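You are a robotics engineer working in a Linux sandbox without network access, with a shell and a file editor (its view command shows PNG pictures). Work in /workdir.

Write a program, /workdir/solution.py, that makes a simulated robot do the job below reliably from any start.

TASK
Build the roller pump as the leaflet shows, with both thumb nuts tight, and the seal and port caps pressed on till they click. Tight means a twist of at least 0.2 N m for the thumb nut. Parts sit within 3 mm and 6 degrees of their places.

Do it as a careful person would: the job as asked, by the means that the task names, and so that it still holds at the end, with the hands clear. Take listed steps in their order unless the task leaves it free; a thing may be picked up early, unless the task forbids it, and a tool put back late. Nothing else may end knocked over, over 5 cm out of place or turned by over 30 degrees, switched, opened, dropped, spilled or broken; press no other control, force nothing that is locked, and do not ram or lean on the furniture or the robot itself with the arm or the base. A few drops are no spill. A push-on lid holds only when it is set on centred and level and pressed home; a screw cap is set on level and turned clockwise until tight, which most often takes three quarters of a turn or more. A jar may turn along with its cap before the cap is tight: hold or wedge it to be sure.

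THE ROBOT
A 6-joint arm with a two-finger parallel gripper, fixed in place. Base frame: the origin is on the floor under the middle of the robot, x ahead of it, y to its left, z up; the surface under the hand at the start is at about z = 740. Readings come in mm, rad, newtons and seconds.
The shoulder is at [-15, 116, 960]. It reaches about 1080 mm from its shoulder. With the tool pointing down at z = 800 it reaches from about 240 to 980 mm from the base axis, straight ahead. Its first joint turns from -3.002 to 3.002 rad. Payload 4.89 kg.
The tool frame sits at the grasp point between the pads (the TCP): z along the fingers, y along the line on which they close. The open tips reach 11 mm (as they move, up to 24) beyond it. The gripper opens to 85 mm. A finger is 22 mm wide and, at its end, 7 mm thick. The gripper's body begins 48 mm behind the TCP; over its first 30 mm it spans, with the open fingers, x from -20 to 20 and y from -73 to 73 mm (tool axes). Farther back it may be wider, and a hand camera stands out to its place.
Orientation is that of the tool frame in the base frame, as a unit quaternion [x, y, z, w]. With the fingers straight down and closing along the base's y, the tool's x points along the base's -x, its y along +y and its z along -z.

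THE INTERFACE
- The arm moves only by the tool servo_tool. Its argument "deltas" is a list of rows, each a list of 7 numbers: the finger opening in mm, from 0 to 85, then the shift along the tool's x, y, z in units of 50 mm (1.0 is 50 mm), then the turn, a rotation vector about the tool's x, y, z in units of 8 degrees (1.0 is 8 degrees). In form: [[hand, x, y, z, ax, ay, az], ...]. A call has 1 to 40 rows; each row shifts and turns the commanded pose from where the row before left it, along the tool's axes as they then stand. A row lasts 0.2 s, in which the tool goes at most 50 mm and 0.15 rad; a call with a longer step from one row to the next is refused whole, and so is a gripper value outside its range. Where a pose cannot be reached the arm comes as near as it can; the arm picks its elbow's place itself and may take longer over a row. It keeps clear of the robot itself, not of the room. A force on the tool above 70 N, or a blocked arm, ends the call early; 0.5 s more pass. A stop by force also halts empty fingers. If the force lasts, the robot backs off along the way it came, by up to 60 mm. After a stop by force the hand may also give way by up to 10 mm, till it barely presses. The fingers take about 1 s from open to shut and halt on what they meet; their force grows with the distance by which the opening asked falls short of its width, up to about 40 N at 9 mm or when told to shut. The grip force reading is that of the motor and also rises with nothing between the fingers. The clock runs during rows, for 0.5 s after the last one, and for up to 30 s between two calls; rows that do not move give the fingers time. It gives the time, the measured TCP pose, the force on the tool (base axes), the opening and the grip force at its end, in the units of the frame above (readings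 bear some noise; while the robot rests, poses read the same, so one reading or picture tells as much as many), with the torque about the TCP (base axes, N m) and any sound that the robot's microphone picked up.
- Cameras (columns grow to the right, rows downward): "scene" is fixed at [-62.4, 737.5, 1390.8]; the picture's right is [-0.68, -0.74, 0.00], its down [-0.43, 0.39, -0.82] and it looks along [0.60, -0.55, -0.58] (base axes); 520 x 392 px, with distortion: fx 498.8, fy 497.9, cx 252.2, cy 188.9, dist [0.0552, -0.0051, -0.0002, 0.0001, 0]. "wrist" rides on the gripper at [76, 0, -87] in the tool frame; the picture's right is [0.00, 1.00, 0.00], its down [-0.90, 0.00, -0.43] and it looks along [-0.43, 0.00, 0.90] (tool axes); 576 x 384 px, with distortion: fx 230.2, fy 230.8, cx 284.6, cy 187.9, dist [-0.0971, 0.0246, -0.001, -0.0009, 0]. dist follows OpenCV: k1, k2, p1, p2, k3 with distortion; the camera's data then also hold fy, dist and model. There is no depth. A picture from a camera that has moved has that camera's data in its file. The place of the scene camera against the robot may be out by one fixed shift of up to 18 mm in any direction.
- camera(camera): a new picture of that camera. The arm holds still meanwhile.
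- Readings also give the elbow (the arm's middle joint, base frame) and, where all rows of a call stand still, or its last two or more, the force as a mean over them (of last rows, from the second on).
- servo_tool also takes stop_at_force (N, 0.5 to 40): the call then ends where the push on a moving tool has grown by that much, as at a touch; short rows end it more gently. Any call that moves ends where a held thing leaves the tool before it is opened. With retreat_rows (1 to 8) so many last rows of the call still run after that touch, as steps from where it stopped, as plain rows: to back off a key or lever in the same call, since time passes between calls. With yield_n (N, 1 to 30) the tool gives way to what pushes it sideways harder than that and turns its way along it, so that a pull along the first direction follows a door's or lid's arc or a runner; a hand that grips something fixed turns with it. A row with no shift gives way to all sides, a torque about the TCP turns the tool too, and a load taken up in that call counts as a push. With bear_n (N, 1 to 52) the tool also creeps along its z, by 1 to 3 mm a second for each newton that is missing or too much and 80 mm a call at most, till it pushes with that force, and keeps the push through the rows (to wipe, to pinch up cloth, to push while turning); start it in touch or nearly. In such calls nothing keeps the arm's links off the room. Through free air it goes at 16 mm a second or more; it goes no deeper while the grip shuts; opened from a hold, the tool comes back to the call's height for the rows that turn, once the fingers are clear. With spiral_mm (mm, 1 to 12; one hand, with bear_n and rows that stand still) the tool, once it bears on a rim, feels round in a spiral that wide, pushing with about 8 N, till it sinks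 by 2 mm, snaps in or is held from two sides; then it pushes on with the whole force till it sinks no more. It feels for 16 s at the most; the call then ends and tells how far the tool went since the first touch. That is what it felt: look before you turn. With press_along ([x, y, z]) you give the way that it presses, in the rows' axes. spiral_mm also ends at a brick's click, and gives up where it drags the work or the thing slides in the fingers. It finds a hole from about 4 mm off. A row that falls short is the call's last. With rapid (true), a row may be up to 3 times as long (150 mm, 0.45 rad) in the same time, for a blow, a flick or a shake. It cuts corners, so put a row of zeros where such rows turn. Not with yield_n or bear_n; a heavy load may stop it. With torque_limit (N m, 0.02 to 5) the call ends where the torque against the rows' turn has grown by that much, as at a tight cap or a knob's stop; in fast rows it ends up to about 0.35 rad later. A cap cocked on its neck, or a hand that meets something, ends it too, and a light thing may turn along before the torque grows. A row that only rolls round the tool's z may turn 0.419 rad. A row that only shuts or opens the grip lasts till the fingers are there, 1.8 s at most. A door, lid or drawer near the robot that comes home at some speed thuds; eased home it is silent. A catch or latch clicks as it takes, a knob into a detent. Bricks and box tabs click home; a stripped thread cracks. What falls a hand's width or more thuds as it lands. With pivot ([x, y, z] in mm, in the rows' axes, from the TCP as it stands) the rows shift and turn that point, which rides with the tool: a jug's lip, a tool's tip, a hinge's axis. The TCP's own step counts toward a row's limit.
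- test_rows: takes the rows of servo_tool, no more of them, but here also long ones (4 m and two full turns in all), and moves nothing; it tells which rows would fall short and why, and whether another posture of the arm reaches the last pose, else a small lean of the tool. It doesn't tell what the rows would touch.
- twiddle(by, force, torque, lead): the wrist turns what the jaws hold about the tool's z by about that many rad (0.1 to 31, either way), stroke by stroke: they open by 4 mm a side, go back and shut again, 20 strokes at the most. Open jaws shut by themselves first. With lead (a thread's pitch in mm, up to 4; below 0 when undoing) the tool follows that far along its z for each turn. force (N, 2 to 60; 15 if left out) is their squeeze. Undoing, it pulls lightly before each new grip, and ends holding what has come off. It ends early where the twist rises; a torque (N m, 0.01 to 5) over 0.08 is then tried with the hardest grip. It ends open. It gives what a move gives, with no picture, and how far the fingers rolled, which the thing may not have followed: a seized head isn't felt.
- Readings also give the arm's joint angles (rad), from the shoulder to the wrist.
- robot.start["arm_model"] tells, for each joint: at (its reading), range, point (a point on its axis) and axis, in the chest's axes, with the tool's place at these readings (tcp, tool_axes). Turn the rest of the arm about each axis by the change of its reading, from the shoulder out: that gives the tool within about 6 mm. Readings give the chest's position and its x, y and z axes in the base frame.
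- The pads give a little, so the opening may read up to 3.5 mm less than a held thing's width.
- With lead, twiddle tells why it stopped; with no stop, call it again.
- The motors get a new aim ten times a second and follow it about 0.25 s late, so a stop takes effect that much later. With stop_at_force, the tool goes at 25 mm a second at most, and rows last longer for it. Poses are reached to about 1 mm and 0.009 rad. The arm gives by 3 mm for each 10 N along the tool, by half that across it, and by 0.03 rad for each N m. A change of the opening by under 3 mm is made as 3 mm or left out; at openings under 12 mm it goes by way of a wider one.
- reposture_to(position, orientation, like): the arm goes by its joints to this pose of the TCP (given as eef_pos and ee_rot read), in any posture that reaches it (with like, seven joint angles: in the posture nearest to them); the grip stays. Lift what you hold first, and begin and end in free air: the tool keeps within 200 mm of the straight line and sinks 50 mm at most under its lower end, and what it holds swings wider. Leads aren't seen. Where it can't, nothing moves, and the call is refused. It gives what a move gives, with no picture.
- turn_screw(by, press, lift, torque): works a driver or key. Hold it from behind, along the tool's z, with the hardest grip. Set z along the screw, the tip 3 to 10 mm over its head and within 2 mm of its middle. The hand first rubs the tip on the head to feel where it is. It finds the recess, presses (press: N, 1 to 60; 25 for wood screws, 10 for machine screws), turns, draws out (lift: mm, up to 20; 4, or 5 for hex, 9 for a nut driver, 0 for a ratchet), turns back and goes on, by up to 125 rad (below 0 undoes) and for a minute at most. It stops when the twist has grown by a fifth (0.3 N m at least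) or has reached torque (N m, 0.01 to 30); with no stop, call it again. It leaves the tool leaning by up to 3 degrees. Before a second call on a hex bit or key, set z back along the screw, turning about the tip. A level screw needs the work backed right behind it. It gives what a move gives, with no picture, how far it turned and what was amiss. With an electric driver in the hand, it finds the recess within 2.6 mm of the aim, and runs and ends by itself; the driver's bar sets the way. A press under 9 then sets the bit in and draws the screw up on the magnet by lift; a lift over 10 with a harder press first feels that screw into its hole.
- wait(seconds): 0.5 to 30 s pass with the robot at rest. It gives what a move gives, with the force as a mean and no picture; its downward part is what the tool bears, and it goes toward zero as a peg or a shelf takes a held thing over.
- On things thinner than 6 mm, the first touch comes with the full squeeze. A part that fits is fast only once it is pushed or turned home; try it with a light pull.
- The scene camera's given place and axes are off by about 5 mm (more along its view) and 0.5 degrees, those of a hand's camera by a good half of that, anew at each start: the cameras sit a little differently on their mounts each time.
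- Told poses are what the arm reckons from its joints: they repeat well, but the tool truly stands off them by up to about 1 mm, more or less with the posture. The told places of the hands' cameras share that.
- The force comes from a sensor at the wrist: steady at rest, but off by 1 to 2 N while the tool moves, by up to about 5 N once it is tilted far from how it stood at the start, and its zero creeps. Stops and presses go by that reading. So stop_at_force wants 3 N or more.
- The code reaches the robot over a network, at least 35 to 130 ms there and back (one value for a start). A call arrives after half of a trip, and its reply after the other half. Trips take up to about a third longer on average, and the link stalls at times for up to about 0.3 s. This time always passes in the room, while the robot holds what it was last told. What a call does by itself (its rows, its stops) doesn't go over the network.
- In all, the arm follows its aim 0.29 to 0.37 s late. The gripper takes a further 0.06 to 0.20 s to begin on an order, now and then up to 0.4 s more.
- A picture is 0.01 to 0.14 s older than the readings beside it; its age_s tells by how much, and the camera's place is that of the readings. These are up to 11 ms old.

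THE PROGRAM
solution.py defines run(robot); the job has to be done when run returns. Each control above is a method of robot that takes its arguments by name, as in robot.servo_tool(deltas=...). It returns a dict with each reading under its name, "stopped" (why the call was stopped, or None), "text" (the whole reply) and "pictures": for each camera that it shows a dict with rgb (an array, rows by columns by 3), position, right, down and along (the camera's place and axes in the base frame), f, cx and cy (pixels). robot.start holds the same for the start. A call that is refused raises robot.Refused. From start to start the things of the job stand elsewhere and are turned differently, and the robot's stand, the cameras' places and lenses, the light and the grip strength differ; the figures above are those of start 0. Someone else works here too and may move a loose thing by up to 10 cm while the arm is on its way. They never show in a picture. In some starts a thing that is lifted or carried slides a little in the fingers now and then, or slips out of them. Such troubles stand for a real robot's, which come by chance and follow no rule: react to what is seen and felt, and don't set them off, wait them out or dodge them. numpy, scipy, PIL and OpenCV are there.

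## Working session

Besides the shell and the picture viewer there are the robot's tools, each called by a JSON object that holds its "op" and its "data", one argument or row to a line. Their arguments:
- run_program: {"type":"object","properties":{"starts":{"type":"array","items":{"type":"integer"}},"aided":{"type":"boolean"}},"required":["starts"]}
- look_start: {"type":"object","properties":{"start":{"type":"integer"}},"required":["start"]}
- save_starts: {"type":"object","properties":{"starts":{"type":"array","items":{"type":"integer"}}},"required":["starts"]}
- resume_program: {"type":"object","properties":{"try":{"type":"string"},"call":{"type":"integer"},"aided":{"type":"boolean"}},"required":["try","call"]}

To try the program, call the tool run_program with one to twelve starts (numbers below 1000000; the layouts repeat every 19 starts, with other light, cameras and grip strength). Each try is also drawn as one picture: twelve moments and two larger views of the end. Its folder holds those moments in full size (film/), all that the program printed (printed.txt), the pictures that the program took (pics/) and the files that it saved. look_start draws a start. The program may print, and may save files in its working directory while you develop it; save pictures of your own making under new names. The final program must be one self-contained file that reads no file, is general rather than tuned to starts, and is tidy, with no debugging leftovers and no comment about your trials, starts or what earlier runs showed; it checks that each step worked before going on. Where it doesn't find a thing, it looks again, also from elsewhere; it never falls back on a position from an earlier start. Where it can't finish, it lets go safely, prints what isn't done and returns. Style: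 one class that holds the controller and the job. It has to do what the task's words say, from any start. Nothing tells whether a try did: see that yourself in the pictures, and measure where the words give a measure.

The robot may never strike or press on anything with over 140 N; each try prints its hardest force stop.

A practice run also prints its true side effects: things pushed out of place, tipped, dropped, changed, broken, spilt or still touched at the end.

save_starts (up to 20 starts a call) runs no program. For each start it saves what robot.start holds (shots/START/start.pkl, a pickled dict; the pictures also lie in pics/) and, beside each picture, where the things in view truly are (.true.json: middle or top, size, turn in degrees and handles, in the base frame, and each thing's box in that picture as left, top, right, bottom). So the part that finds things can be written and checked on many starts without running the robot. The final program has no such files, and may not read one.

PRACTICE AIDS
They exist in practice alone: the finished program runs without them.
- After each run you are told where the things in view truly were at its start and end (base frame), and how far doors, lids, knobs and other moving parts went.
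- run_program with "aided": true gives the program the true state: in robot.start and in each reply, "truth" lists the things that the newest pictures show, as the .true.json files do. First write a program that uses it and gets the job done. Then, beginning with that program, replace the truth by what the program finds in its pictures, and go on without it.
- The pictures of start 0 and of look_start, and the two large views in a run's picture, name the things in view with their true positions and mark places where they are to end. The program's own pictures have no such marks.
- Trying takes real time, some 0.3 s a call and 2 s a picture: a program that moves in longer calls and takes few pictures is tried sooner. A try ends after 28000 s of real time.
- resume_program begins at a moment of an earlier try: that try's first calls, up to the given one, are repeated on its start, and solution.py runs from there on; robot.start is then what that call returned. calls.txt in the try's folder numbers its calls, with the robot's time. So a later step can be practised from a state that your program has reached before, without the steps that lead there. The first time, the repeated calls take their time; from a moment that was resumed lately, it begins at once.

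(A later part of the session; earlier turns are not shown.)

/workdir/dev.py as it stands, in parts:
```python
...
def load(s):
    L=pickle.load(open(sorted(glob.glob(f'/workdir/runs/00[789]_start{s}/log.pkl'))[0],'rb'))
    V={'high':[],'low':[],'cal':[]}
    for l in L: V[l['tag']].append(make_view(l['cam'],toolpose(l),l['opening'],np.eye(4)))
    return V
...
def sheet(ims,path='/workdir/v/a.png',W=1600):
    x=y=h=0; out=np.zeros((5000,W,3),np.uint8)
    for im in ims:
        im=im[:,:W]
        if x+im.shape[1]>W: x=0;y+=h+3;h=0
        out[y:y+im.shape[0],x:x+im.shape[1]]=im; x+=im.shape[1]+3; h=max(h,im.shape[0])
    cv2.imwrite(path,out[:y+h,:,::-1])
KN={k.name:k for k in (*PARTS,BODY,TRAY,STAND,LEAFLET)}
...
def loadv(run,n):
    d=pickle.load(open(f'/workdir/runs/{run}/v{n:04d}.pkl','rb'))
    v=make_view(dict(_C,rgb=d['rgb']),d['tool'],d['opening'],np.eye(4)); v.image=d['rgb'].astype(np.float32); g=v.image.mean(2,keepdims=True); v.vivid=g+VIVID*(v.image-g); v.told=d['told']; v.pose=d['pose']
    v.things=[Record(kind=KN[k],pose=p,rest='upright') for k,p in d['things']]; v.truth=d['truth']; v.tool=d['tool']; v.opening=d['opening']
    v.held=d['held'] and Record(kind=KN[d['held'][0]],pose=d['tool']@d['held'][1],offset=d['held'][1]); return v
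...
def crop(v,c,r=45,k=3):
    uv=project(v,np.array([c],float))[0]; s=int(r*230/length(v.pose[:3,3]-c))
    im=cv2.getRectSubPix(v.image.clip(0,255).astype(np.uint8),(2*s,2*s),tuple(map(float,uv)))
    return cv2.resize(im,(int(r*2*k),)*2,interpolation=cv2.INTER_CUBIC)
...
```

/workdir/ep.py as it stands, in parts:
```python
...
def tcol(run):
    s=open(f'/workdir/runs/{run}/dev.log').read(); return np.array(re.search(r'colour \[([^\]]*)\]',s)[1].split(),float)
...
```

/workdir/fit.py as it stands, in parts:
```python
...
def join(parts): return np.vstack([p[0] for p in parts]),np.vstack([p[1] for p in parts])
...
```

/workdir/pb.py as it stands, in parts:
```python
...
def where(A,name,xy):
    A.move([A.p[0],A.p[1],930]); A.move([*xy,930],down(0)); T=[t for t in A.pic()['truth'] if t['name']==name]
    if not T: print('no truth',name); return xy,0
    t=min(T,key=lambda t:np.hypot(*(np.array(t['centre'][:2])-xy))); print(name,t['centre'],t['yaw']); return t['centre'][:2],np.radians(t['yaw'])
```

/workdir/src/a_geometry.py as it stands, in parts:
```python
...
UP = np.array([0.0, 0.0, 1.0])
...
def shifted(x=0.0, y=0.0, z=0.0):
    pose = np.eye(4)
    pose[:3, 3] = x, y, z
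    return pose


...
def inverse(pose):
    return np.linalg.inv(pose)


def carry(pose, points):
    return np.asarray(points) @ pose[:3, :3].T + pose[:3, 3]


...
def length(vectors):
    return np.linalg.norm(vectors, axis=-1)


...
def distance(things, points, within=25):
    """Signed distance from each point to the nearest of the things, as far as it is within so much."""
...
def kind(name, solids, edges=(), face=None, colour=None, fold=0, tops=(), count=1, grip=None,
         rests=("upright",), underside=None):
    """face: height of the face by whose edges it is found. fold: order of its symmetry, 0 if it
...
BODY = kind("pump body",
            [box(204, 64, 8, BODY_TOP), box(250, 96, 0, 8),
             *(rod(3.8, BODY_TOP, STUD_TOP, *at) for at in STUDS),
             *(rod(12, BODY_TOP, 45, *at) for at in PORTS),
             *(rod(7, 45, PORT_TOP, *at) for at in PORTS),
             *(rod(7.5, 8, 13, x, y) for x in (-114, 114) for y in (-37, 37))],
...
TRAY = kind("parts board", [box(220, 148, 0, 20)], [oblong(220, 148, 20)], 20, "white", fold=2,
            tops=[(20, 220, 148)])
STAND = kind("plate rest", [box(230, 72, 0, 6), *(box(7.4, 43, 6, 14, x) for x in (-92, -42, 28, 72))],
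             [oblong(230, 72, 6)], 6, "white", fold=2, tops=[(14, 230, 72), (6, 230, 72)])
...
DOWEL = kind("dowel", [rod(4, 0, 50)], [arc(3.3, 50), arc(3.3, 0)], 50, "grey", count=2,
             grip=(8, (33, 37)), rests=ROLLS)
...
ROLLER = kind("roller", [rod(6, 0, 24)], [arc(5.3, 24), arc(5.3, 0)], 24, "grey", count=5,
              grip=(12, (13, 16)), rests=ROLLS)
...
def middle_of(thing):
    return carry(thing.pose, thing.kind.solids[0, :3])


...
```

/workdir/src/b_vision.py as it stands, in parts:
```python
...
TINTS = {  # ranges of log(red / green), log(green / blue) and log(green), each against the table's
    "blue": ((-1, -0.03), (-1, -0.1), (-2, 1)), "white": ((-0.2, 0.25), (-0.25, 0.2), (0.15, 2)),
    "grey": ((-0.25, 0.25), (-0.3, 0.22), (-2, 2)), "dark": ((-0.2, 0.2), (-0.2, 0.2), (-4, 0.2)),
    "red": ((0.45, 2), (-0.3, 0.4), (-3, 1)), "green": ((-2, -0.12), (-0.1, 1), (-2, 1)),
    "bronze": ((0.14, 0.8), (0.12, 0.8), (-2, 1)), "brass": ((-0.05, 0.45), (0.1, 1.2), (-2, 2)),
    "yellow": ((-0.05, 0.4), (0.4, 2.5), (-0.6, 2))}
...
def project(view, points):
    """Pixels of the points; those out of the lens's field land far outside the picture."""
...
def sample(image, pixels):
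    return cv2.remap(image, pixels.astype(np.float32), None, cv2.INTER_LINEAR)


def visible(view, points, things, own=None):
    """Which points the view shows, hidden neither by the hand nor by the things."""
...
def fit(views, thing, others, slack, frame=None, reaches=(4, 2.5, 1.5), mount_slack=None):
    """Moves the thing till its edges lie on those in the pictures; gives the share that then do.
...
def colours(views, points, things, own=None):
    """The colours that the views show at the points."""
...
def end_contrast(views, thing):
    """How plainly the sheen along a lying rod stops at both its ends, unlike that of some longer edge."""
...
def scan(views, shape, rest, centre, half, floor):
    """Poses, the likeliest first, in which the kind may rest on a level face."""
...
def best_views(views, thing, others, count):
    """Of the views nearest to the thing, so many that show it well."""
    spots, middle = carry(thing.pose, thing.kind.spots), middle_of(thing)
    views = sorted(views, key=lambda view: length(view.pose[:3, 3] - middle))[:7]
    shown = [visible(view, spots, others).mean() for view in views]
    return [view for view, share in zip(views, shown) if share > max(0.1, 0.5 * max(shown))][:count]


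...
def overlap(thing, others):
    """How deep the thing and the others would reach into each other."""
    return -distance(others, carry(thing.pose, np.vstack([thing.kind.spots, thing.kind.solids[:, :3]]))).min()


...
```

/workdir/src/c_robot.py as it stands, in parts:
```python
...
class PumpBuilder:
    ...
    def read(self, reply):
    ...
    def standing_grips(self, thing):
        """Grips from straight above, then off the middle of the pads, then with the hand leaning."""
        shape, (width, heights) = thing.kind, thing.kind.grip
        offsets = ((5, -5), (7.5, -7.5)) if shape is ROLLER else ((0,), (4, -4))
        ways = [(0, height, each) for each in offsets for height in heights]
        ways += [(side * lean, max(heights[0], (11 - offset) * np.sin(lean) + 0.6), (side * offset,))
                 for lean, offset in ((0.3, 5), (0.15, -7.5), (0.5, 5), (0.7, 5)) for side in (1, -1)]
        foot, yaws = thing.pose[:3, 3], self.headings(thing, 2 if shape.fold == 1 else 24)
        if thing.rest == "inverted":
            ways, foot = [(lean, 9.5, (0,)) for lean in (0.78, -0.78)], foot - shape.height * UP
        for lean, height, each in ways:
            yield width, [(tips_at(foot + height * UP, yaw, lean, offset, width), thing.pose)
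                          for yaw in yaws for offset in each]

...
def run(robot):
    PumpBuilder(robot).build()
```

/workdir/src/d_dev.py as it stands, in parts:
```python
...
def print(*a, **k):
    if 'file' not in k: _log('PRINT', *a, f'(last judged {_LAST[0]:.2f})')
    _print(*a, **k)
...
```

```bash
sleep 45; pgrep -f t17.py; cat /tmp/c0.txt /tmp/c1.txt | sed 's/np.float64//g; s/[()]//g; s/'"'"'//g; s/upright/up/g; s/askew/as/g; s/lying/ly/g; s/inverted/inv/g; s/, / /g' | sort -n -k1,1 -k2,2 | cut -c1-170
```

```text
38 152 dowel 6 118 true [0.52 as 0.54 ly] false [0.55 up 0.77 as 0.8 as] 18s
38 189 dowel 6 87 true [0.58 as 0.67 ly] false [0.74 as 0.74 as 0.79 ly] 13s
38 427 bushing 6 170 true [0.81 as 0.88 up] false [0.58 as 0.58 as 0.61 up] 21s
38 495 wear plate 6 72 true [0.74 as 0.75 as] false [0.43 up 0.51 up 0.64 up] 16s
38 528 wear plate 6 56 true [0.67 as 0.67 as] false [0.57 up 0.6 as 0.61 up] 17s
38 603 cam ring 6 75 true [0.89 as 0.89 as] false [0.33 as 0.52 up 0.59 inv] 31s
38 707 rotor 6 27 true [] false [0.33 ly 0.34 as 0.42 ly] 19s
38 777 rotor 21 55 true [] false [0.41 as 0.41 as 0.45 as] 30s
39 188 bushing 6 109 true [] false [0.57 as 0.57 as 0.88 as] 14s
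39 302 cam ring 6 83 true [] false [0.33 as 0.42 inv 0.44 up] 39s
39 348 cam ring 21 132 true [0.89 as 0.99 up] false [0.29 up 0.3 as 0.31 as] 51s
39 434 rotor 6 39 true [0.65 ly] false [0.27 ly 0.28 as 0.28 as] 19s
39 587 roller 6 205 true [0.68 as 0.74 ly] false [0.82 as 0.82 as 0.82 as] 27s
39 620 roller 6 191 true [0.61 as 0.7 ly] false [0.67 as 0.67 as 0.72 as] 23s
39 709 roller 6 155 true [] false [0.58 as 0.59 as 0.65 as] 18s
39 788 cover 6 96 true [0.9 as 0.94 inv] false [0.38 inv 0.39 up 0.42 as] 38s
39 898 washer 6 88 true [0.81 as 0.82 as] false [0.76 as 0.77 as 0.78 as] 15s
39 925 washer 6 86 true [] false [0.77 as 0.77 as 0.84 up] 15s
40 125 dowel 6 131 true [0.42 as 0.44 ly] false [0.55 ly 0.72 ly 0.82 ly] 18s
42 105 dowel 6 123 true [0.49 as 0.6 ly] false [0.46 as 0.5 ly 0.69 ly] 17s
42 228 dowel 6 113 true [0.46 as 0.56 ly] false [0.48 ly 0.5 up 0.54 up] 17s
42 318 bushing 6 23 true [0.85 as 0.97 up] false [0.26 as 0.26 ly 0.42 as] 8s
42 388 wear plate 6 54 true [0.87 as 0.87 as] false [0.28 up 0.28 up 0.41 up] 16s
42 467 rotor 6 42 true [0.69 as 0.74 up] false [0.32 as 0.32 as 0.33 as] 28s
42 537 rotor 21 56 true [0.8 up] false [0.34 as 0.35 as 0.37 as] 34s
43 109 dowel 6 38 true [0.65 as 0.71 ly] false [0.65 as 0.65 as 0.78 ly] 8s
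43 217 dowel 6 83 true [] false [0.51 as 0.54 ly 0.55 ly] 14s
43 262 dowel 6 80 true [0.48 ly] false [0.46 as 0.5 ly 0.51 ly] 16s
43 332 dowel 21 112 true [0.41 ly] false [0.6 as 0.6 as 0.64 as] 22s
44 162 dowel 6 118 true [] false [0.6 as 0.62 as 0.64 as] 18s
45 104 dowel 6 152 true [0.58 ly] false [0.53 as 0.53 as 0.56 ly] 24s
45 161 dowel 6 70 true [] false [0.55 up 0.71 up 0.72 up] 15s
45 284 bushing 6 189 true [0.83 as 0.91 up] false [0.8 as 0.8 as 0.81 as] 30s
45 305 bushing 6 185 true [0.85 as 0.91 up] false [0.85 as 0.86 as 0.86 as] 24s
45 462 bushing 21 159 true [0.48 ly 0.89 up] false [0.86 as 0.86 as 0.87 as] 29s
45 615 rotor 6 28 true [0.75 as 0.83 up] false [0.34 as 0.35 as 0.37 ly] 15s
46 172 bushing 6 90 true [0.8 as 0.85 up] false [0.85 as 0.85 as 0.85 as] 20s
46 234 wear plate 6 31 true [0.86 as 0.94 up] false [0.44 up 0.5 up 0.55 as] 13s
46 289 cam ring 6 153 true [0.87 as 0.87 as] false [0.39 as 0.39 as 0.4 as] 48s
46 427 roller 6 132 true [] false [0.51 as 0.52 up 0.6 as] 19s
46 559 roller 6 110 true [0.73 as 0.73 up] false [0.51 up 0.52 ly 0.55 as] 14s
46 642 roller 6 128 true [0.45 as 0.55 ly] false [0.59 as 0.68 as 0.76 as] 18s
46 760 cover 6 35 true [0.89 as 0.94 inv] false [0.28 up 0.29 inv 0.29 up] 12s
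46 950 seal 6 146 true [] false [0.8 as 0.8 as 0.81 as] 30s
46 986 seal 6 63 true [] false [0.84 as 0.84 as 0.9 up] 19s
46 1075 port cap 6 187 true [0.61 as 0.62 as] false [0.58 as 0.62 as 0.67 as] 41s
46 1105 port cap 6 240 true [0.72 as 0.75 ly] false [0.84 as 0.84 as 0.85 as] 49s
47 118 dowel 6 112 true [0.47 ly] false [0.54 as 0.57 as 0.62 as] 17s
47 197 dowel 6 75 true [0.66 ly] false [0.57 as 0.68 up 0.78 ly] 11s
47 280 dowel 6 84 true [0.64 as 0.71 ly] false [0.5 as 0.51 ly 0.57 ly] 13s
47 383 bushing 6 133 true [0.75 as 0.76 as] false [0.83 as 0.83 as 0.84 as] 20s
47 521 rotor 6 43 true [0.67 as 0.72 up] false [0.28 as 0.29 ly 0.34 ly] 18s
47 615 roller 6 147 true [0.59 as 0.59 as] false [0.82 as 0.82 as 0.82 as] 23s
47 710 roller 6 80 true [0.52 as 0.53 as] false [0.42 as 0.45 as 0.5 as] 10s
47 778 roller 21 166 true [0.5 as 0.54 as] false [0.59 as 0.59 as 0.59 ly] 36s
47 855 cover 6 132 true [0.87 as 0.96 up] false [0.33 as 0.4 as 0.42 as] 49s
47 948 thumb nut 6 134 true [] false [0.78 as 0.81 up 0.83 ly] 33s
49 149 dowel 6 114 true [0.83 up] false [0.79 as 0.79 as 0.79 as] 20s
49 222 bushing 6 125 true [0.83 as 0.92 up] false [0.53 as 0.53 as 0.55 as] 18s
49 243 bushing 6 169 true [0.87 as 0.96 up] false [0.51 as 0.51 as 0.54 as] 32s
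49 305 wear plate 6 51 true [0.88 as 0.97 up] false [0.43 up 0.59 up 0.86 as] 18s
49 334 wear plate 6 92 true [0.87 as 0.94 up] false [0.31 as 0.56 up 0.98 up] 25s
49 384 cam ring 6 94 true [0.89 as 0.99 up] false [0.33 as 0.34 as 0.35 as] 35s
49 434 rotor 6 23 true [0.69 as 0.77 up] false [0.25 ly 0.27 as 0.27 ly] 22s
49 455 rotor 6 51 true [0.75 as 0.8 up] false [0.39 as 0.4 as 0.42 ly] 22s
49 542 rotor 21 63 true [0.67 as 0.74 up] false [0.31 as 0.33 as 0.33 as] 39s
66
66
```

```bash
cd /workdir && cat > t18.py <<'EOF'
# features of the raw candidates
from ep import *
import dev
def tints(views,t,known,tc):
    f=colours(views,carry(t.pose,t.kind.spots),[t,*known],t)
    if (f.max(1)<245).sum()>0.15*len(f): f=f[f.max(1)<245]
    r,g,b=np.log((f+4)/(tc+4)).T
    return np.c_[r-g,g-b,g].astype(np.float16)
part=int(sys.argv[1]); D=pickle.load(open(f'/workdir/cache/cand{part}.pkl','rb')); OLD={}
for d in D:
    e=Record(**d['e']); K=KN[e.kind]; G=[loadv(e.run,n) for n in e.ids[:e.count]]; known=G[0].things; tc=tcol(e.run)
    if e.run not in OLD: OLD={e.run:[loadv(e.run,n) for n in e.stock]}
    keep=[]
    for f in sorted(d['F'],key=lambda f:-f['share']):
        t=Record(kind=K,**f); c=carry(t.pose,[0,0,K.height/2])
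        f['true']=any(length(c-q['centre'])<4 for q in d['T'])
        f['near']=any(length(c-q['centre'])<K.reach*0.8 for q in d['T'])
        if f['share']<0.25 or any(length(c-k['c'])<2 and k['rest']==f['rest'] for k in keep): continue
        f['c']=c; vs=best_views(G,t,known,3+(t.rest=='askew'))
        f['tint']=tints(vs,t,known,tc); sp=carry(t.pose,K.spots); f['dist']=distance(known,sp).astype(np.float16); f['core']=overlap(t,known)
        o=Record(kind=K,pose=t.pose,rest=t.rest); base=[k for k in known if k.kind in (BODY,TRAY,STAND)]
        ov=best_views(OLD[e.run],o,base,3)
        f['old']=fit(ov,o,base,[1,1,1,.02,.02,.02],shifted(*middle_of(o)),(2.5,1.5))
        keep.append(f)
    d['F']=keep
pickle.dump(D,open(f'/workdir/cache/feat{part}.pkl','wb'))
EOF
export OMP_NUM_THREADS=1 OPENBLAS_NUM_THREADS=1; (python3 t18.py 0 &) ; python3 t18.py 1; sleep 15; cat > x.py <<'EOF'
from ep import *
D=sum((pickle.load(open(f'/workdir/cache/feat{p}.pkl','rb')) for p in (0,1)),[]); D.sort(key=lambda d:(d['e']['kind'],d['e']['run'],d['e']['n']))
def frac(f,K):
    t=f['tint'].astype(float); R=np.array(TINTS[K.colour])
    return ((t>R[:,0])&(t<R[:,1])).all(1).mean() if len(t)>4 else 0
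for d in D:
    K=KN[d['e']['kind']]; T=[f for f in d['F'] if f['true']][:1]
    for f in T: print(d['e']['run'][-2:],d['e']['n'],K.name,f['rest'],f"sh {f['share']:.2f} old {f['old']:.2f} col {frac(f,K):.2f} in {(f['dist']<1).mean():.2f} core {f['core']:.1f}",np.median(f['tint'].astype(float),0))
EOF
python3 x.py
```

```text
38 427 bushing upright sh 0.88 old 0.12 col 0.49 in 0.27 core -0.5 [ 0.22  0.15 -0.62]
42 318 bushing upright sh 0.97 old 0.30 col 0.52 in 0.00 core -39.9 [ 0.16  0.24 -0.41]
45 284 bushing upright sh 0.91 old 0.13 col 0.59 in 0.31 core -0.5 [ 0.3   0.26 -0.61]
45 305 bushing upright sh 0.91 old 0.13 col 0.59 in 0.29 core -0.5 [ 0.27  0.23 -0.65]
45 462 bushing upright sh 0.89 old 0.13 col 0.45 in 0.31 core -0.5 [ 0.24  0.13 -0.85]
46 172 bushing upright sh 0.85 old 0.01 col 0.84 in 0.00 core -20.3 [ 0.22  0.3  -0.35]
47 383 bushing askew sh 0.76 old 0.05 col 0.73 in 0.00 core -5.3 [ 0.31  0.36 -0.53]
49 222 bushing upright sh 0.92 old 0.07 col 0.38 in 0.26 core -0.5 [ 0.24  0.1  -0.8 ]
49 243 bushing upright sh 0.96 old 0.07 col 0.61 in 0.26 core -0.5 [0.21 0.24 0.  ]
38 603 cam ring askew sh 0.89 old 0.03 col 0.78 in 0.04 core 1.0 [ 0.8   0.03 -0.73]
39 348 cam ring upright sh 0.99 old 0.11 col 0.83 in 0.00 core -86.0 [ 0.84  0.04 -0.79]
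46 289 cam ring askew sh 0.87 old 0.05 col 0.81 in 0.03 core 3.7 [ 0.82  0.04 -0.55]
49 384 cam ring upright sh 0.99 old 0.07 col 0.83 in 0.00 core -83.9 [ 0.8   0.05 -0.83]
39 788 cover inverted sh 0.94 old 0.05 col 1.00 in 0.00 core -99.0 [ 0.03 -0.07  0.14]
46 760 cover inverted sh 0.94 old 0.02 col 1.00 in 0.00 core -24.6 [ 0.04 -0.07  0.4 ]
47 855 cover upright sh 0.96 old 0.03 col 1.00 in 0.00 core -5.2 [ 0.03 -0.08  0.31]
38 152 dowel lying sh 0.54 old 0.05 col 0.82 in 0.16 core -0.7 [-0.01 -0.14 -0.11]
38 189 dowel lying sh 0.67 old 0.08 col 1.00 in 0.16 core -0.7 [-0.   -0.13 -0.13]
40 125 dowel lying sh 0.44 old 0.01 col 0.92 in 0.16 core -0.7 [ 0.02 -0.1  -0.01]
42 105 dowel lying sh 0.60 old 0.04 col 0.98 in 0.16 core -0.7 [-0.01 -0.13 -0.23]
42 228 dowel lying sh 0.56 old 0.00 col 1.00 in 0.00 core -1.0 [-0.01 -0.05 -0.25]
43 109 dowel lying sh 0.71 old 0.00 col 1.00 in 0.16 core -0.7 [ 0.06 -0.    0.1 ]
43 262 dowel lying sh 0.48 old 0.06 col 1.00 in 0.03 core -0.1 [ 0.01 -0.06 -0.31]
43 332 dowel lying sh 0.41 old 0.07 col 0.98 in 0.04 core -0.0 [ 0.01 -0.07 -0.25]
45 104 dowel lying sh 0.58 old 0.13 col 1.00 in 0.02 core -0.7 [ 0.03 -0.04 -0.42]
47 118 dowel lying sh 0.47 old 0.09 col 0.87 in 0.10 core 1.3 [ 0.05 -0.08 -0.36]
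47 197 dowel lying sh 0.66 old 0.10 col 0.57 in 0.01 core -0.8 [ 0.2  -0.07 -0.05]
47 280 dowel lying sh 0.71 old 0.11 col 0.98 in 0.16 core -0.7 [ 0.   -0.12 -0.05]
49 149 dowel upright sh 0.83 old 0.01 col 1.00 in 0.08 core -0.5 [ 0.06 -0.    0.35]
46 1075 port cap askew sh 0.62 old 0.02 col 0.93 in 0.00 core -8.7 [0.25 1.08 0.16]
46 1105 port cap lying sh 0.75 old 0.01 col 0.97 in 0.00 core -9.0 [0.26 1.16 0.13]
39 587 roller lying sh 0.74 old 0.01 col 1.00 in 0.00 core -24.3 [ 0.01 -0.01 -0.37]
39 620 roller lying sh 0.70 old 0.04 col 1.00 in 0.00 core -99.0 [ 0.01 -0.03 -0.24]
46 559 roller upright sh 0.73 old 0.03 col 1.00 in 0.00 core -99.0 [-0.   -0.01 -0.35]
46 642 roller lying sh 0.55 old 0.03 col 0.66 in 0.12 core -0.4 [ 0.16 -0.07 -0.17]
47 615 roller askew sh 0.59 old 0.07 col 0.97 in 0.17 core 1.7 [ 0.01 -0.07 -0.2 ]
47 710 roller askew sh 0.53 old 0.09 col 0.99 in 0.06 core 1.5 [ 0.03 -0.04 -0.2 ]
47 778 roller askew sh 0.54 old 0.08 col 0.97 in 0.14 core 1.7 [ 0.01 -0.07 -0.3 ]
39 434 rotor lying sh 0.65 old 0.02 col 0.99 in 0.00 core -19.5 [ 0.04 -0.05 -1.17]
42 467 rotor upright sh 0.74 old 0.07 col 0.63 in 0.00 core -8.0 [ 0.08 -0.02 -1.01]
42 537 rotor upright sh 0.80 old 0.07 col 0.51 in 0.00 core -8.0 [ 0.17 -0.   -1.4 ]
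45 615 rotor upright sh 0.83 old 0.84 col 0.99 in 0.00 core -93.3 [-0.01 -0.02 -1.05]
47 521 rotor upright sh 0.72 old 0.11 col 0.97 in 0.00 core -27.9 [-0.02 -0.04 -0.87]
49 434 rotor upright sh 0.77 old 0.15 col 0.57 in 0.00 core -8.0 [ 0.13 -0.02 -1.27]
49 455 rotor upright sh 0.80 old 0.16 col 0.51 in 0.00 core -8.0 [ 0.14 -0.03 -1.1 ]
49 542 rotor upright sh 0.74 old 0.16 col 0.60 in 0.00 core -8.0 [ 0.07 -0.05 -1.25]
39 898 washer askew sh 0.82 old 0.08 col 1.00 in 0.05 core -0.0 [ 0.04 -0.07 -0.87]
38 495 wear plate askew sh 0.75 old 0.12 col 0.90 in 0.02 core 2.5 [ 0.24  0.63 -0.35]
38 528 wear plate askew sh 0.67 old 0.12 col 0.92 in 0.03 core 1.4 [ 0.22  0.5  -0.05]
42 388 wear plate askew sh 0.87 old 0.06 col 0.93 in 0.03 core 0.0 [ 0.23  0.64 -0.29]
46 234 wear plate upright sh 0.94 old 0.95 col 0.98 in 0.06 core -0.5 [0.17 0.36 0.24]
49 305 wear plate upright sh 0.97 old 0.07 col 0.93 in 0.00 core -1.5 [ 0.21  0.58 -0.05]
49 334 wear plate upright sh 0.94 old 0.05 col 0.83 in 0.00 core -1.8 [ 0.19  0.49 -0.37]
```

```bash
cd /workdir && cat > x.py <<'EOF'
from ep import *
D=sum((pickle.load(open(f'/workdir/cache/feat{p}.pkl','rb')) for p in (0,1)),[]); D.sort(key=lambda d:(d['e']['kind'],d['e']['run'],d['e']['n']))
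def frac(f,K):
    t=f['tint'].astype(float); R=np.array(TINTS[K.colour])
    return ((t>R[:,0])&(t<R[:,1])).all(1).mean() if len(t)>4 else 0
for d in D:
    e=d['e'];K=KN[e['kind']]; T=[f for f in d['F'] if f['true']][:1]
    known=loadv(e['run'],e['ids'][0]).things; b=inverse(known[0].pose)
    F=[f for f in d['F'] if not f['near'] and frac(f,K)>0.3 and f['old']<0.5*f['share'] and (f['dist']<0).mean()<0.4 and f['share']>0.38]
    def nearest(f):
        t=min(known,key=lambda t:distance([t],f['c'][None],99)[0]); return f"{t.kind.name[-6:]}{distance([t],f['c'][None],99)[0]:.0f}"
    if F: print(e['run'][-2:],e['n'],K.name[-7:],f"{T[0]['share']:.2f}" if T else '--',len(F),' | '.join(f"{f['rest'][:2]} {f['share']:.2f} o{f['old']:.2f} c{frac(f,K):.1f} i{(f['dist']<0).mean():.2f} {carry(b,f['c']).round(0).astype(int).tolist()} {nearest(f)}".replace('0.','.').replace(', ',',') for f in F[:3]))
EOF
python3 x.py
```

```text
45 305 bushing 0.91 1 ly .39 o.15 c.5 i.00 [125,-174,28]  plate10
49 222 bushing 0.92 4 ly .51 o.05 c.9 i.00 [194,-178,28]  plate10 | ly .48 o.04 c1.0 i.00 [194,-160,28]  plate10 | ly .45 o.04 c.5 i.00 [180,-162,28]  plate10
39 788 cover 0.94 3 as .42 o.11 c.4 i.24 [2,3,70] rotor-2 | up .39 o.16 c1.0 i.00 [242,-158,22] e rest15 | in .38 o.11 c1.0 i.00 [243,-158,22] e rest15
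38 152 dowel 0.54 8 up .55 o.21 c1.0 i.00 [-194,-128,45]  board25 | up .53 o.12 c1.0 i.25 [-193,-126,33]  board13 | ly .49 o.21 c1.0 i.00 [174,-187,10] e rest4
38 189 dowel 0.67 5 ly .79 o.15 c1.0 i.00 [175,-187,10] e rest4 | ly .57 o.14 c.8 i.02 [171,-125,18]  plate3 | ly .55 o.20 c.9 i.00 [172,-124,10] e rest4
40 125 dowel 0.44 6 as .47 o.23 c1.0 i.07 [169,-188,9] e rest3 | ly .44 o.09 c.8 i.00 [171,-125,18]  plate4 | ly .42 o.19 c.9 i.00 [151,-155,18]  plate4
42 105 dowel 0.60 3 ly .69 o.27 c1.0 i.00 [265,-138,10] e rest4 | ly .50 o.20 c.9 i.00 [173,-98,10] e rest4 | ly .44 o.05 c.8 i.08 [172,-100,18]  plate2
42 228 dowel 0.56 3 up .50 o.06 c.6 i.13 [161,-143,39]  plate21 | ly .40 o.05 c1.0 i.03 [175,-99,18]  plate3 | up .39 o.07 c1.0 i.00 [155,-146,43]  plate25
43 109 dowel 0.71 3 ly .78 o.20 c1.0 i.15 [-177,-6,4]  board3 | ly .56 o.19 c1.0 i.16 [-186,-103,4]  board3 | ly .40 o.14 c1.0 i.00 [-131,-24,4] p body6
43 217 dowel -- 5 ly .55 o.16 c.9 i.00 [180,-146,10] e rest4 | ly .54 o.25 c.7 i.08 [161,-173,18]  plate3 | as .51 o.18 c1.0 i.26 [188,169,35] eaflet5
43 262 dowel 0.48 1 up .39 o.05 c.4 i.13 [190,-173,39]  plate21
44 162 dowel -- 3 ly .50 o.18 c.9 i.00 [193,-144,18]  plate6 | ly .46 o.22 c.7 i.00 [178,-173,18]  plate6 | ly .40 o.19 c1.0 i.00 [173,-176,10] e rest4
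45 104 dowel 0.58 7 ly .56 o.24 c.7 i.06 [119,-193,18]  plate3 | as .53 o.23 c.9 i.29 [126,-185,12]  plate2 | up .52 o.05 c1.0 i.25 [-207,-175,33]  board13
45 161 dowel -- 1 up .50 o.17 c.4 i.13 [134,-196,39]  plate21
47 118 dowel 0.47 6 as .62 o.26 c.8 i.23 [175,-157,12]  plate2 | ly .47 o.17 c1.0 i.00 [184,-192,10] e rest4 | as .41 o.15 c.3 i.34 [189,-159,14]  plate0
47 197 dowel 0.66 3 up .68 o.09 c.4 i.00 [37,-29,63] dowel7 | up .56 o.00 c1.0 i.00 [285,-321,25] p body99 | as .39 o.11 c.9 i.10 [187,-189,17]  plate2
47 280 dowel 0.71 1 ly .57 o.26 c1.0 i.00 [184,-128,10] e rest4
49 149 dowel 0.83 16 as .66 o.22 c1.0 i.12 [-53,0,62] p body6 | as .59 o.17 c1.0 i.15 [-54,1,55] p body6 | as .57 o.18 c1.0 i.12 [-51,1,56] p body3
39 587 roller 0.74 16 ly .49 o.13 c1.0 i.00 [196,-134,20] e rest14 | as .48 o.11 c.7 i.22 [15,-2,74] rotor8 | as .47 o.13 c.8 i.11 [0,-2,120] rotor10
39 620 roller 0.70 19 as .52 o.18 c.4 i.26 [-52,1,72] p body5 | up .51 o.08 c.8 i.00 [15,0,78] rotor9 | ly .50 o.16 c1.0 i.16 [215,-175,12] e rest4
39 709 roller -- 8 ly .45 o.02 c1.0 i.10 [218,-155,12] e rest4 | as .43 o.05 c.8 i.14 [2,14,76] rotor8 | ly .42 o.19 c1.0 i.00 [-184,-53,26]  board6
46 427 roller -- 6 up .52 o.18 c1.0 i.00 [-184,-111,32]  board12 | ly .43 o.10 c1.0 i.00 [-169,-120,26]  board6 | as .41 o.12 c.4 i.00 [63,5,76] m ring13
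46 559 roller 0.73 15 ly .52 o.07 c1.0 i.00 [411,-168,12] e rest6 | ly .51 o.05 c1.0 i.00 [409,-168,20] e rest13 | up .51 o.21 c1.0 i.00 [392,-171,26] washer11
46 642 roller 0.55 2 ly .45 o.05 c1.0 i.00 [-176,-128,26]  board6 | ly .40 o.06 c1.0 i.00 [217,-159,20] e rest11
47 615 roller 0.59 8 ly .60 o.18 c.8 i.00 [67,40,14] p body6 | ly .46 o.06 c.6 i.00 [67,30,44] p body6 | ly .44 o.20 c1.0 i.04 [110,-19,14] p body6
47 710 roller 0.53 5 as .50 o.16 c1.0 i.25 [-116,-47,14] p body3 | as .45 o.16 c1.0 i.03 [-114,-47,22] p body9 | ly .41 o.05 c.7 i.00 [-68,29,44] p body6
47 778 roller 0.54 2 as .47 o.04 c.9 i.33 [90,34,20] p body2 | as .40 o.02 c1.0 i.32 [247,-151,11] e rest-3
38 707 rotor -- 1 ly .42 o.04 c.8 i.03 [182,-122,19] e rest13
46 950 seal -- 2 as .81 o.07 c.9 i.03 [98,114,13] eaflet9 | as .43 o.07 c.9 i.06 [98,113,15] eaflet11
46 986 seal -- 2 up .90 o.04 c1.0 i.00 [200,106,7] rt cap68 | as .84 o.04 c1.0 i.00 [200,106,6] rt cap68
47 948 umb nut -- 6 up .81 o.03 c1.0 i.00 [178,-30,8] rt cap23 | as .78 o.03 c.9 i.00 [178,-29,7] rt cap23 | as .46 o.03 c.9 i.00 [179,-32,13] rt cap25
39 925 washer -- 5 up .84 o.07 c1.0 i.00 [9,-59,2] p body11 | as .77 o.07 c1.0 i.00 [9,-59,3] p body11 | as .49 o.07 c.7 i.34 [-5,-4,87] rotor1
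```

```bash
cd /workdir && cat > band.py <<'EOF'
def sheen(views, thing, others, show=False):
    radius, long = thing.kind.solids[0, 3], thing.kind.height
    stations = np.r_[-7, -4.5, np.linspace(2, long - 2, 9), long + 4.5, long + 7]
    axis = carry(thing.pose, stations[:, None] * UP)
    rows = []
    for view in views:
        sight = view.pose[:3, 3] - axis[6]
        across = np.cross(thing.pose[:3, 2], sight)
        across /= length(across)
        steps = np.arange(-radius - 4, radius + 4.1, 0.5)
        shades = sample(view.image, project(view, axis[:, None] + steps[:, None] * across)).mean(2)
        seen = visible(view, axis + radius * sight / length(sight), others)
        gap = int(2 * (radius * 0.75 + 0.5))
        ridge = shades[:, gap:-gap] - np.maximum(shades[:, :-2 * gap], shades[:, 2 * gap:])
        inner = seen.copy(); inner[[0, 1, -2, -1]] = False
        if inner.sum() < 4: continue
        level = np.median(ridge[inner], 0)
        k = level.argmax()
        r = ridge[:, max(k - 1, 0):k + 2].max(1) / max(level[k], 12)
        rows.append(np.where(seen, np.clip(2 * r - 0.2, 0, 1), np.nan))
        if show: print(np.round(rows[-1], 1), round(float(level[k])), steps[gap + k])
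    if not rows: return 0.0
    rows = np.array(rows)
    m = np.nansum(rows, 0) / np.maximum(np.isfinite(rows).sum(0), 1e-9); ok = np.isfinite(rows).any(0)
    inside = m[2:-2][ok[2:-2]].mean()
    return inside - max(m[:2].mean(), m[-2:].mean())
EOF
cat > x.py <<'EOF'
from ep import *
exec(open('band.py').read())
D=sum((pickle.load(open(f'/workdir/cache/feat{p}.pkl','rb')) for p in (0,1)),[]); D.sort(key=lambda d:(d['e']['kind'],d['e']['run'],d['e']['n']))
def frac(f,K):
    t=f['tint'].astype(float); R=np.array(TINTS[K.colour])
    return ((t>R[:,0])&(t<R[:,1])).all(1).mean() if len(t)>4 else 0
for d in D:
    e=d['e'];K=KN[e['kind']]
    if K not in (DOWEL,ROLLER): continue
    G=[loadv(e['run'],n) for n in e['ids'][:e['count']]]; known=G[0].things; b=inverse(known[0].pose)
    F=[f for f in d['F'] if abs(f['pose'][2,2])<0.75 and frac(f,K)>0.3 and (f['dist']<0).mean()<0.4]
    for f in F:
        t=Record(kind=K,pose=f['pose'],rest=f['rest']); f['band']=sheen(best_views(G,t,known,3),t,known); f['ec']=end_contrast(best_views(G,t,known,3),t)
    F.sort(key=lambda f:-f['band'])
    fm=lambda f:f"{f['rest'][:2]} b{f['band']:.2f} s{f['share']:.2f} o{f['old']:.2f}".replace('0.','.')
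    print(e['run'][-2:],e['n'],K.name[:3],'T',[fm(f) for f in F if f['true']][:1],'F',' | '.join(fm(f)+str(carry(b,f['c']).round(0).astype(int).tolist()).replace(' ','') for f in [f for f in F if not f['near']][:3]))
EOF
python3 x.py
```

```text
38 152 dow T ['ly b.98 s.54 o.05'] F as b.50 s.40 o.18[149,-154,23] | as b.32 s.28 o.31[159,-155,25] | ly b.30 s.30 o.27[-101,-7,42]
38 189 dow T ['ly b.98 s.67 o.08'] F ly b.78 s.50 o.41[155,-154,18] | ly b.65 s.79 o.15[175,-187,10] | as b.40 s.31 o.17[-41,190,24]
40 125 dow T ['ly b.97 s.44 o.01'] F as b.29 s.31 o.19[-24,195,64] | ly b.29 s.42 o.19[151,-155,18] | as b.27 s.40 o.33[172,-124,11]
42 105 dow T ['as b1.00 s.46 o.03'] F ly b.72 s.34 o.28[166,-160,10] | as b.23 s.32 o.00[-85,125,97] | as b.12 s.30 o.11[171,-100,19]
42 228 dow T ['as b.97 s.46 o.01'] F ly b.50 s.27 o.09[182,-162,10] | ly b.36 s.43 o.32[150,-126,18] | ly b.26 s.29 o.10[-93,-31,42]
43 109 dow T ['ly b.44 s.71 o.00'] F ly b.00 s.78 o.20[-177,-6,4] | ly b.00 s.56 o.19[-186,-103,4] | ly b.00 s.40 o.14[-131,-24,4]
43 217 dow T [] F as b.66 s.51 o.18[188,169,35] | ly b.65 s.38 o.20[161,-173,10] | ly b.63 s.54 o.25[161,-173,18]
43 262 dow T ['ly b.96 s.48 o.06'] F ly b.16 s.51 o.31[160,-173,18] | ly b-.04 s.35 o.16[-123,-28,12] | ly b-.05 s.33 o.15[177,-144,18]
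43 332 dow T ['ly b.86 s.41 o.07'] F as b.45 s.26 o.24[42,192,60] | ly b.45 s.27 o.42[159,-177,10] | ly b.42 s.26 o.27[379,-184,18]
44 162 dow T [] F ly b.49 s.25 o.23[39,-176,16] | ly b.46 s.40 o.19[173,-176,10] | as b.39 s.28 o.21[-65,0,90]
45 104 dow T ['ly b.96 s.58 o.13'] F ly b.45 s.39 o.31[98,-6,42] | as b.35 s.33 o.07[128,-166,17] | ly b.31 s.29 o.37[-125,-23,12]
45 161 dow T [] F 
47 118 dow T ['ly b1.00 s.47 o.09'] F ly b.50 s.37 o.28[167,-161,10] | as b.44 s.51 o.31[18,161,66] | as b.32 s.32 o.20[168,-160,17]
47 197 dow T ['ly b.00 s.66 o.10'] F as b.18 s.33 o.31[185,-191,12] | as b.17 s.30 o.21[255,-191,12] | ly b.03 s.26 o.19[128,-23,4]
47 280 dow T ['ly b.99 s.71 o.11'] F ly b.34 s.31 o.19[182,-187,18] | ly b.29 s.34 o.21[184,-188,10] | ly b.27 s.32 o.22[100,-6,42]
49 149 dow T [] F as b.54 s.34 o.10[-56,1,51] | as b.50 s.36 o.18[-24,2,42] | as b.40 s.34 o.08[-81,3,58]
39 587 rol T ['as b.94 s.68 o.01'] F as b.48 s.31 o.13[85,-37,38] | as b.45 s.26 o.21[74,150,33] | as b.43 s.35 o.09[-48,-2,81]
39 620 rol T ['ly b1.00 s.70 o.04'] F as b.71 s.40 o.05[-49,0,80] | as b.31 s.52 o.18[-52,1,72] | as b.26 s.30 o.08[6,-15,70]
39 709 rol T [] F as b.60 s.38 o.22[-116,201,53] | as b.45 s.52 o.40[-245,207,21] | as b.34 s.27 o.22[-124,189,55]
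46 427 rol T [] F as b.67 s.34 o.11[125,126,23] | ly b.38 s.43 o.10[-169,-120,26] | as b.25 s.33 o.10[108,132,43]
46 559 rol T [] F as b.47 s.35 o.14[22,6,79] | ly b.44 s.25 o.22[441,-50,18] | ly b.41 s.30 o.20[387,-60,18]
46 642 rol T ['as b.83 s.40 o.05'] F as b.30 s.31 o.11[55,2,107] | as b.26 s.28 o.25[-202,138,43] | ly b.24 s.38 o.13[-54,16,72]
47 615 rol T ['as b.96 s.59 o.07'] F as b.34 s.26 o.11[52,1,97] | as b.31 s.26 o.17[-32,0,84] | as b.30 s.36 o.09[-3,-11,88]
47 710 rol T ['as b.65 s.46 o.07'] F ly b.33 s.41 o.05[-68,29,44] | ly b.21 s.28 o.18[-94,-45,14] | ly b.06 s.28 o.08[-69,17,44]
47 778 rol T ['as b.93 s.54 o.08'] F ly b.65 s.47 o.26[691,-245,6] | ly b.47 s.28 o.36[480,-124,18] | ly b.37 s.26 o.15[-52,-17,72]
```

```bash
cd /workdir && cat > x.py <<'EOF'
from ep import *
exec(open('band.py').read())
D=sum((pickle.load(open(f'/workdir/cache/feat{p}.pkl','rb')) for p in (0,1)),[]); D.sort(key=lambda d:(d['e']['kind'],d['e']['run'],d['e']['n']))
ims=[]
for d in D:
    e=Record(**d['e']);K=KN[e.kind]
    if K not in (DOWEL,ROLLER): continue
    T=[q for q in d['T'] if 60<q.get('tilt',0)<120]
    if not T: continue
    c=np.array(T[0]['centre']); G=[loadv(e.run,n) for n in e.ids[:e.count]]; known=G[0].things; table=known[0].pose[2,3]
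    grid=((-75,75),(-130,130)) if e.count==6 else ((-185,135),(-600,450))
    low,high=(e.centre+[grid[0][0],grid[1][0]]-110,e.centre+[grid[0][1],grid[1][1]]+130)
    z=c[2]-K.solids[0,3]
    P=scan(G,K,'lying',(low+high)/2,(high-low)/2,z)
    ok=[overlap(Record(kind=K,pose=p),known)<1.5 for p in P]
    dd=[length(carry(p,[0,0,K.height/2])-c) for p in P]; i=int(np.argmin(dd))
    t=Record(kind=K,pose=P[i],rest='lying')
    print(e.run[-2:],e.n,K.name,'seeds',len(P),'rank',i,'rank ok',sum(ok[:i]),'d',round(dd[i],1),'overlap',round(overlap(t,known),1),'views',len(best_views(G,t,known,3)))
    if (e.run[-2:],e.n) in (('43',217),('44',162),('45',161),('47',197),('43',109)):
        W=sorted([v for v in G if visible(v,c[None],[]).all()],key=lambda v:length(v.pose[:3,3]-c))[:6]
        ims+=[crop(v,c,42,3) for v in W]+[np.zeros((252,252,3),np.uint8)]*(6-len(W))
sheet(ims,W=1550)
EOF
python3 x.py
```

```text
38 152 dowel seeds 97 rank 0 rank ok 0 d 0.5 overlap -1.2 views 3
38 189 dowel seeds 95 rank 1 rank ok 1 d 1.0 overlap -1.2 views 3
40 125 dowel seeds 117 rank 0 rank ok 0 d 2.2 overlap -1.0 views 3
42 105 dowel seeds 120 rank 0 rank ok 0 d 2.1 overlap -0.8 views 3
42 228 dowel seeds 115 rank 0 rank ok 0 d 1.6 overlap -0.8 views 3
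43 109 dowel seeds 60 rank 0 rank ok 0 d 1.5 overlap -1.3 views 3
43 217 dowel seeds 108 rank 6 rank ok 1 d 1.0 overlap 4.7 views 3
43 262 dowel seeds 104 rank 7 rank ok 0 d 1.0 overlap 0.0 views 3
43 332 dowel seeds 200 rank 23 rank ok 10 d 1.8 overlap 0.9 views 3
44 162 dowel seeds 92 rank 5 rank ok 0 d 4.2 overlap 1.4 views 3
45 104 dowel seeds 92 rank 10 rank ok 2 d 1.0 overlap -0.6 views 3
45 161 dowel seeds 107 rank 11 rank ok 0 d 0.5 overlap -1.7 views 3
47 118 dowel seeds 112 rank 5 rank ok 0 d 1.1 overlap 0.7 views 3
47 197 dowel seeds 114 rank 11 rank ok 1 d 0.0 overlap -1.2 views 1
47 280 dowel seeds 118 rank 0 rank ok 0 d 1.1 overlap -1.4 views 3
39 587 roller seeds 161 rank 1 rank ok 0 d 3.2 overlap -23.5 views 3
39 620 roller seeds 199 rank 0 rank ok 0 d 0.0 overlap -99.0 views 3
46 642 roller seeds 200 rank 1 rank ok 0 d 1.0 overlap -1.5 views 3
47 615 roller seeds 199 rank 0 rank ok 0 d 1.4 overlap 2.2 views 3
47 710 roller seeds 200 rank 0 rank ok 0 d 1.0 overlap 2.2 views 3
47 778 roller seeds 200 rank 0 rank ok 0 d 1.4 overlap 2.2 views 3
```

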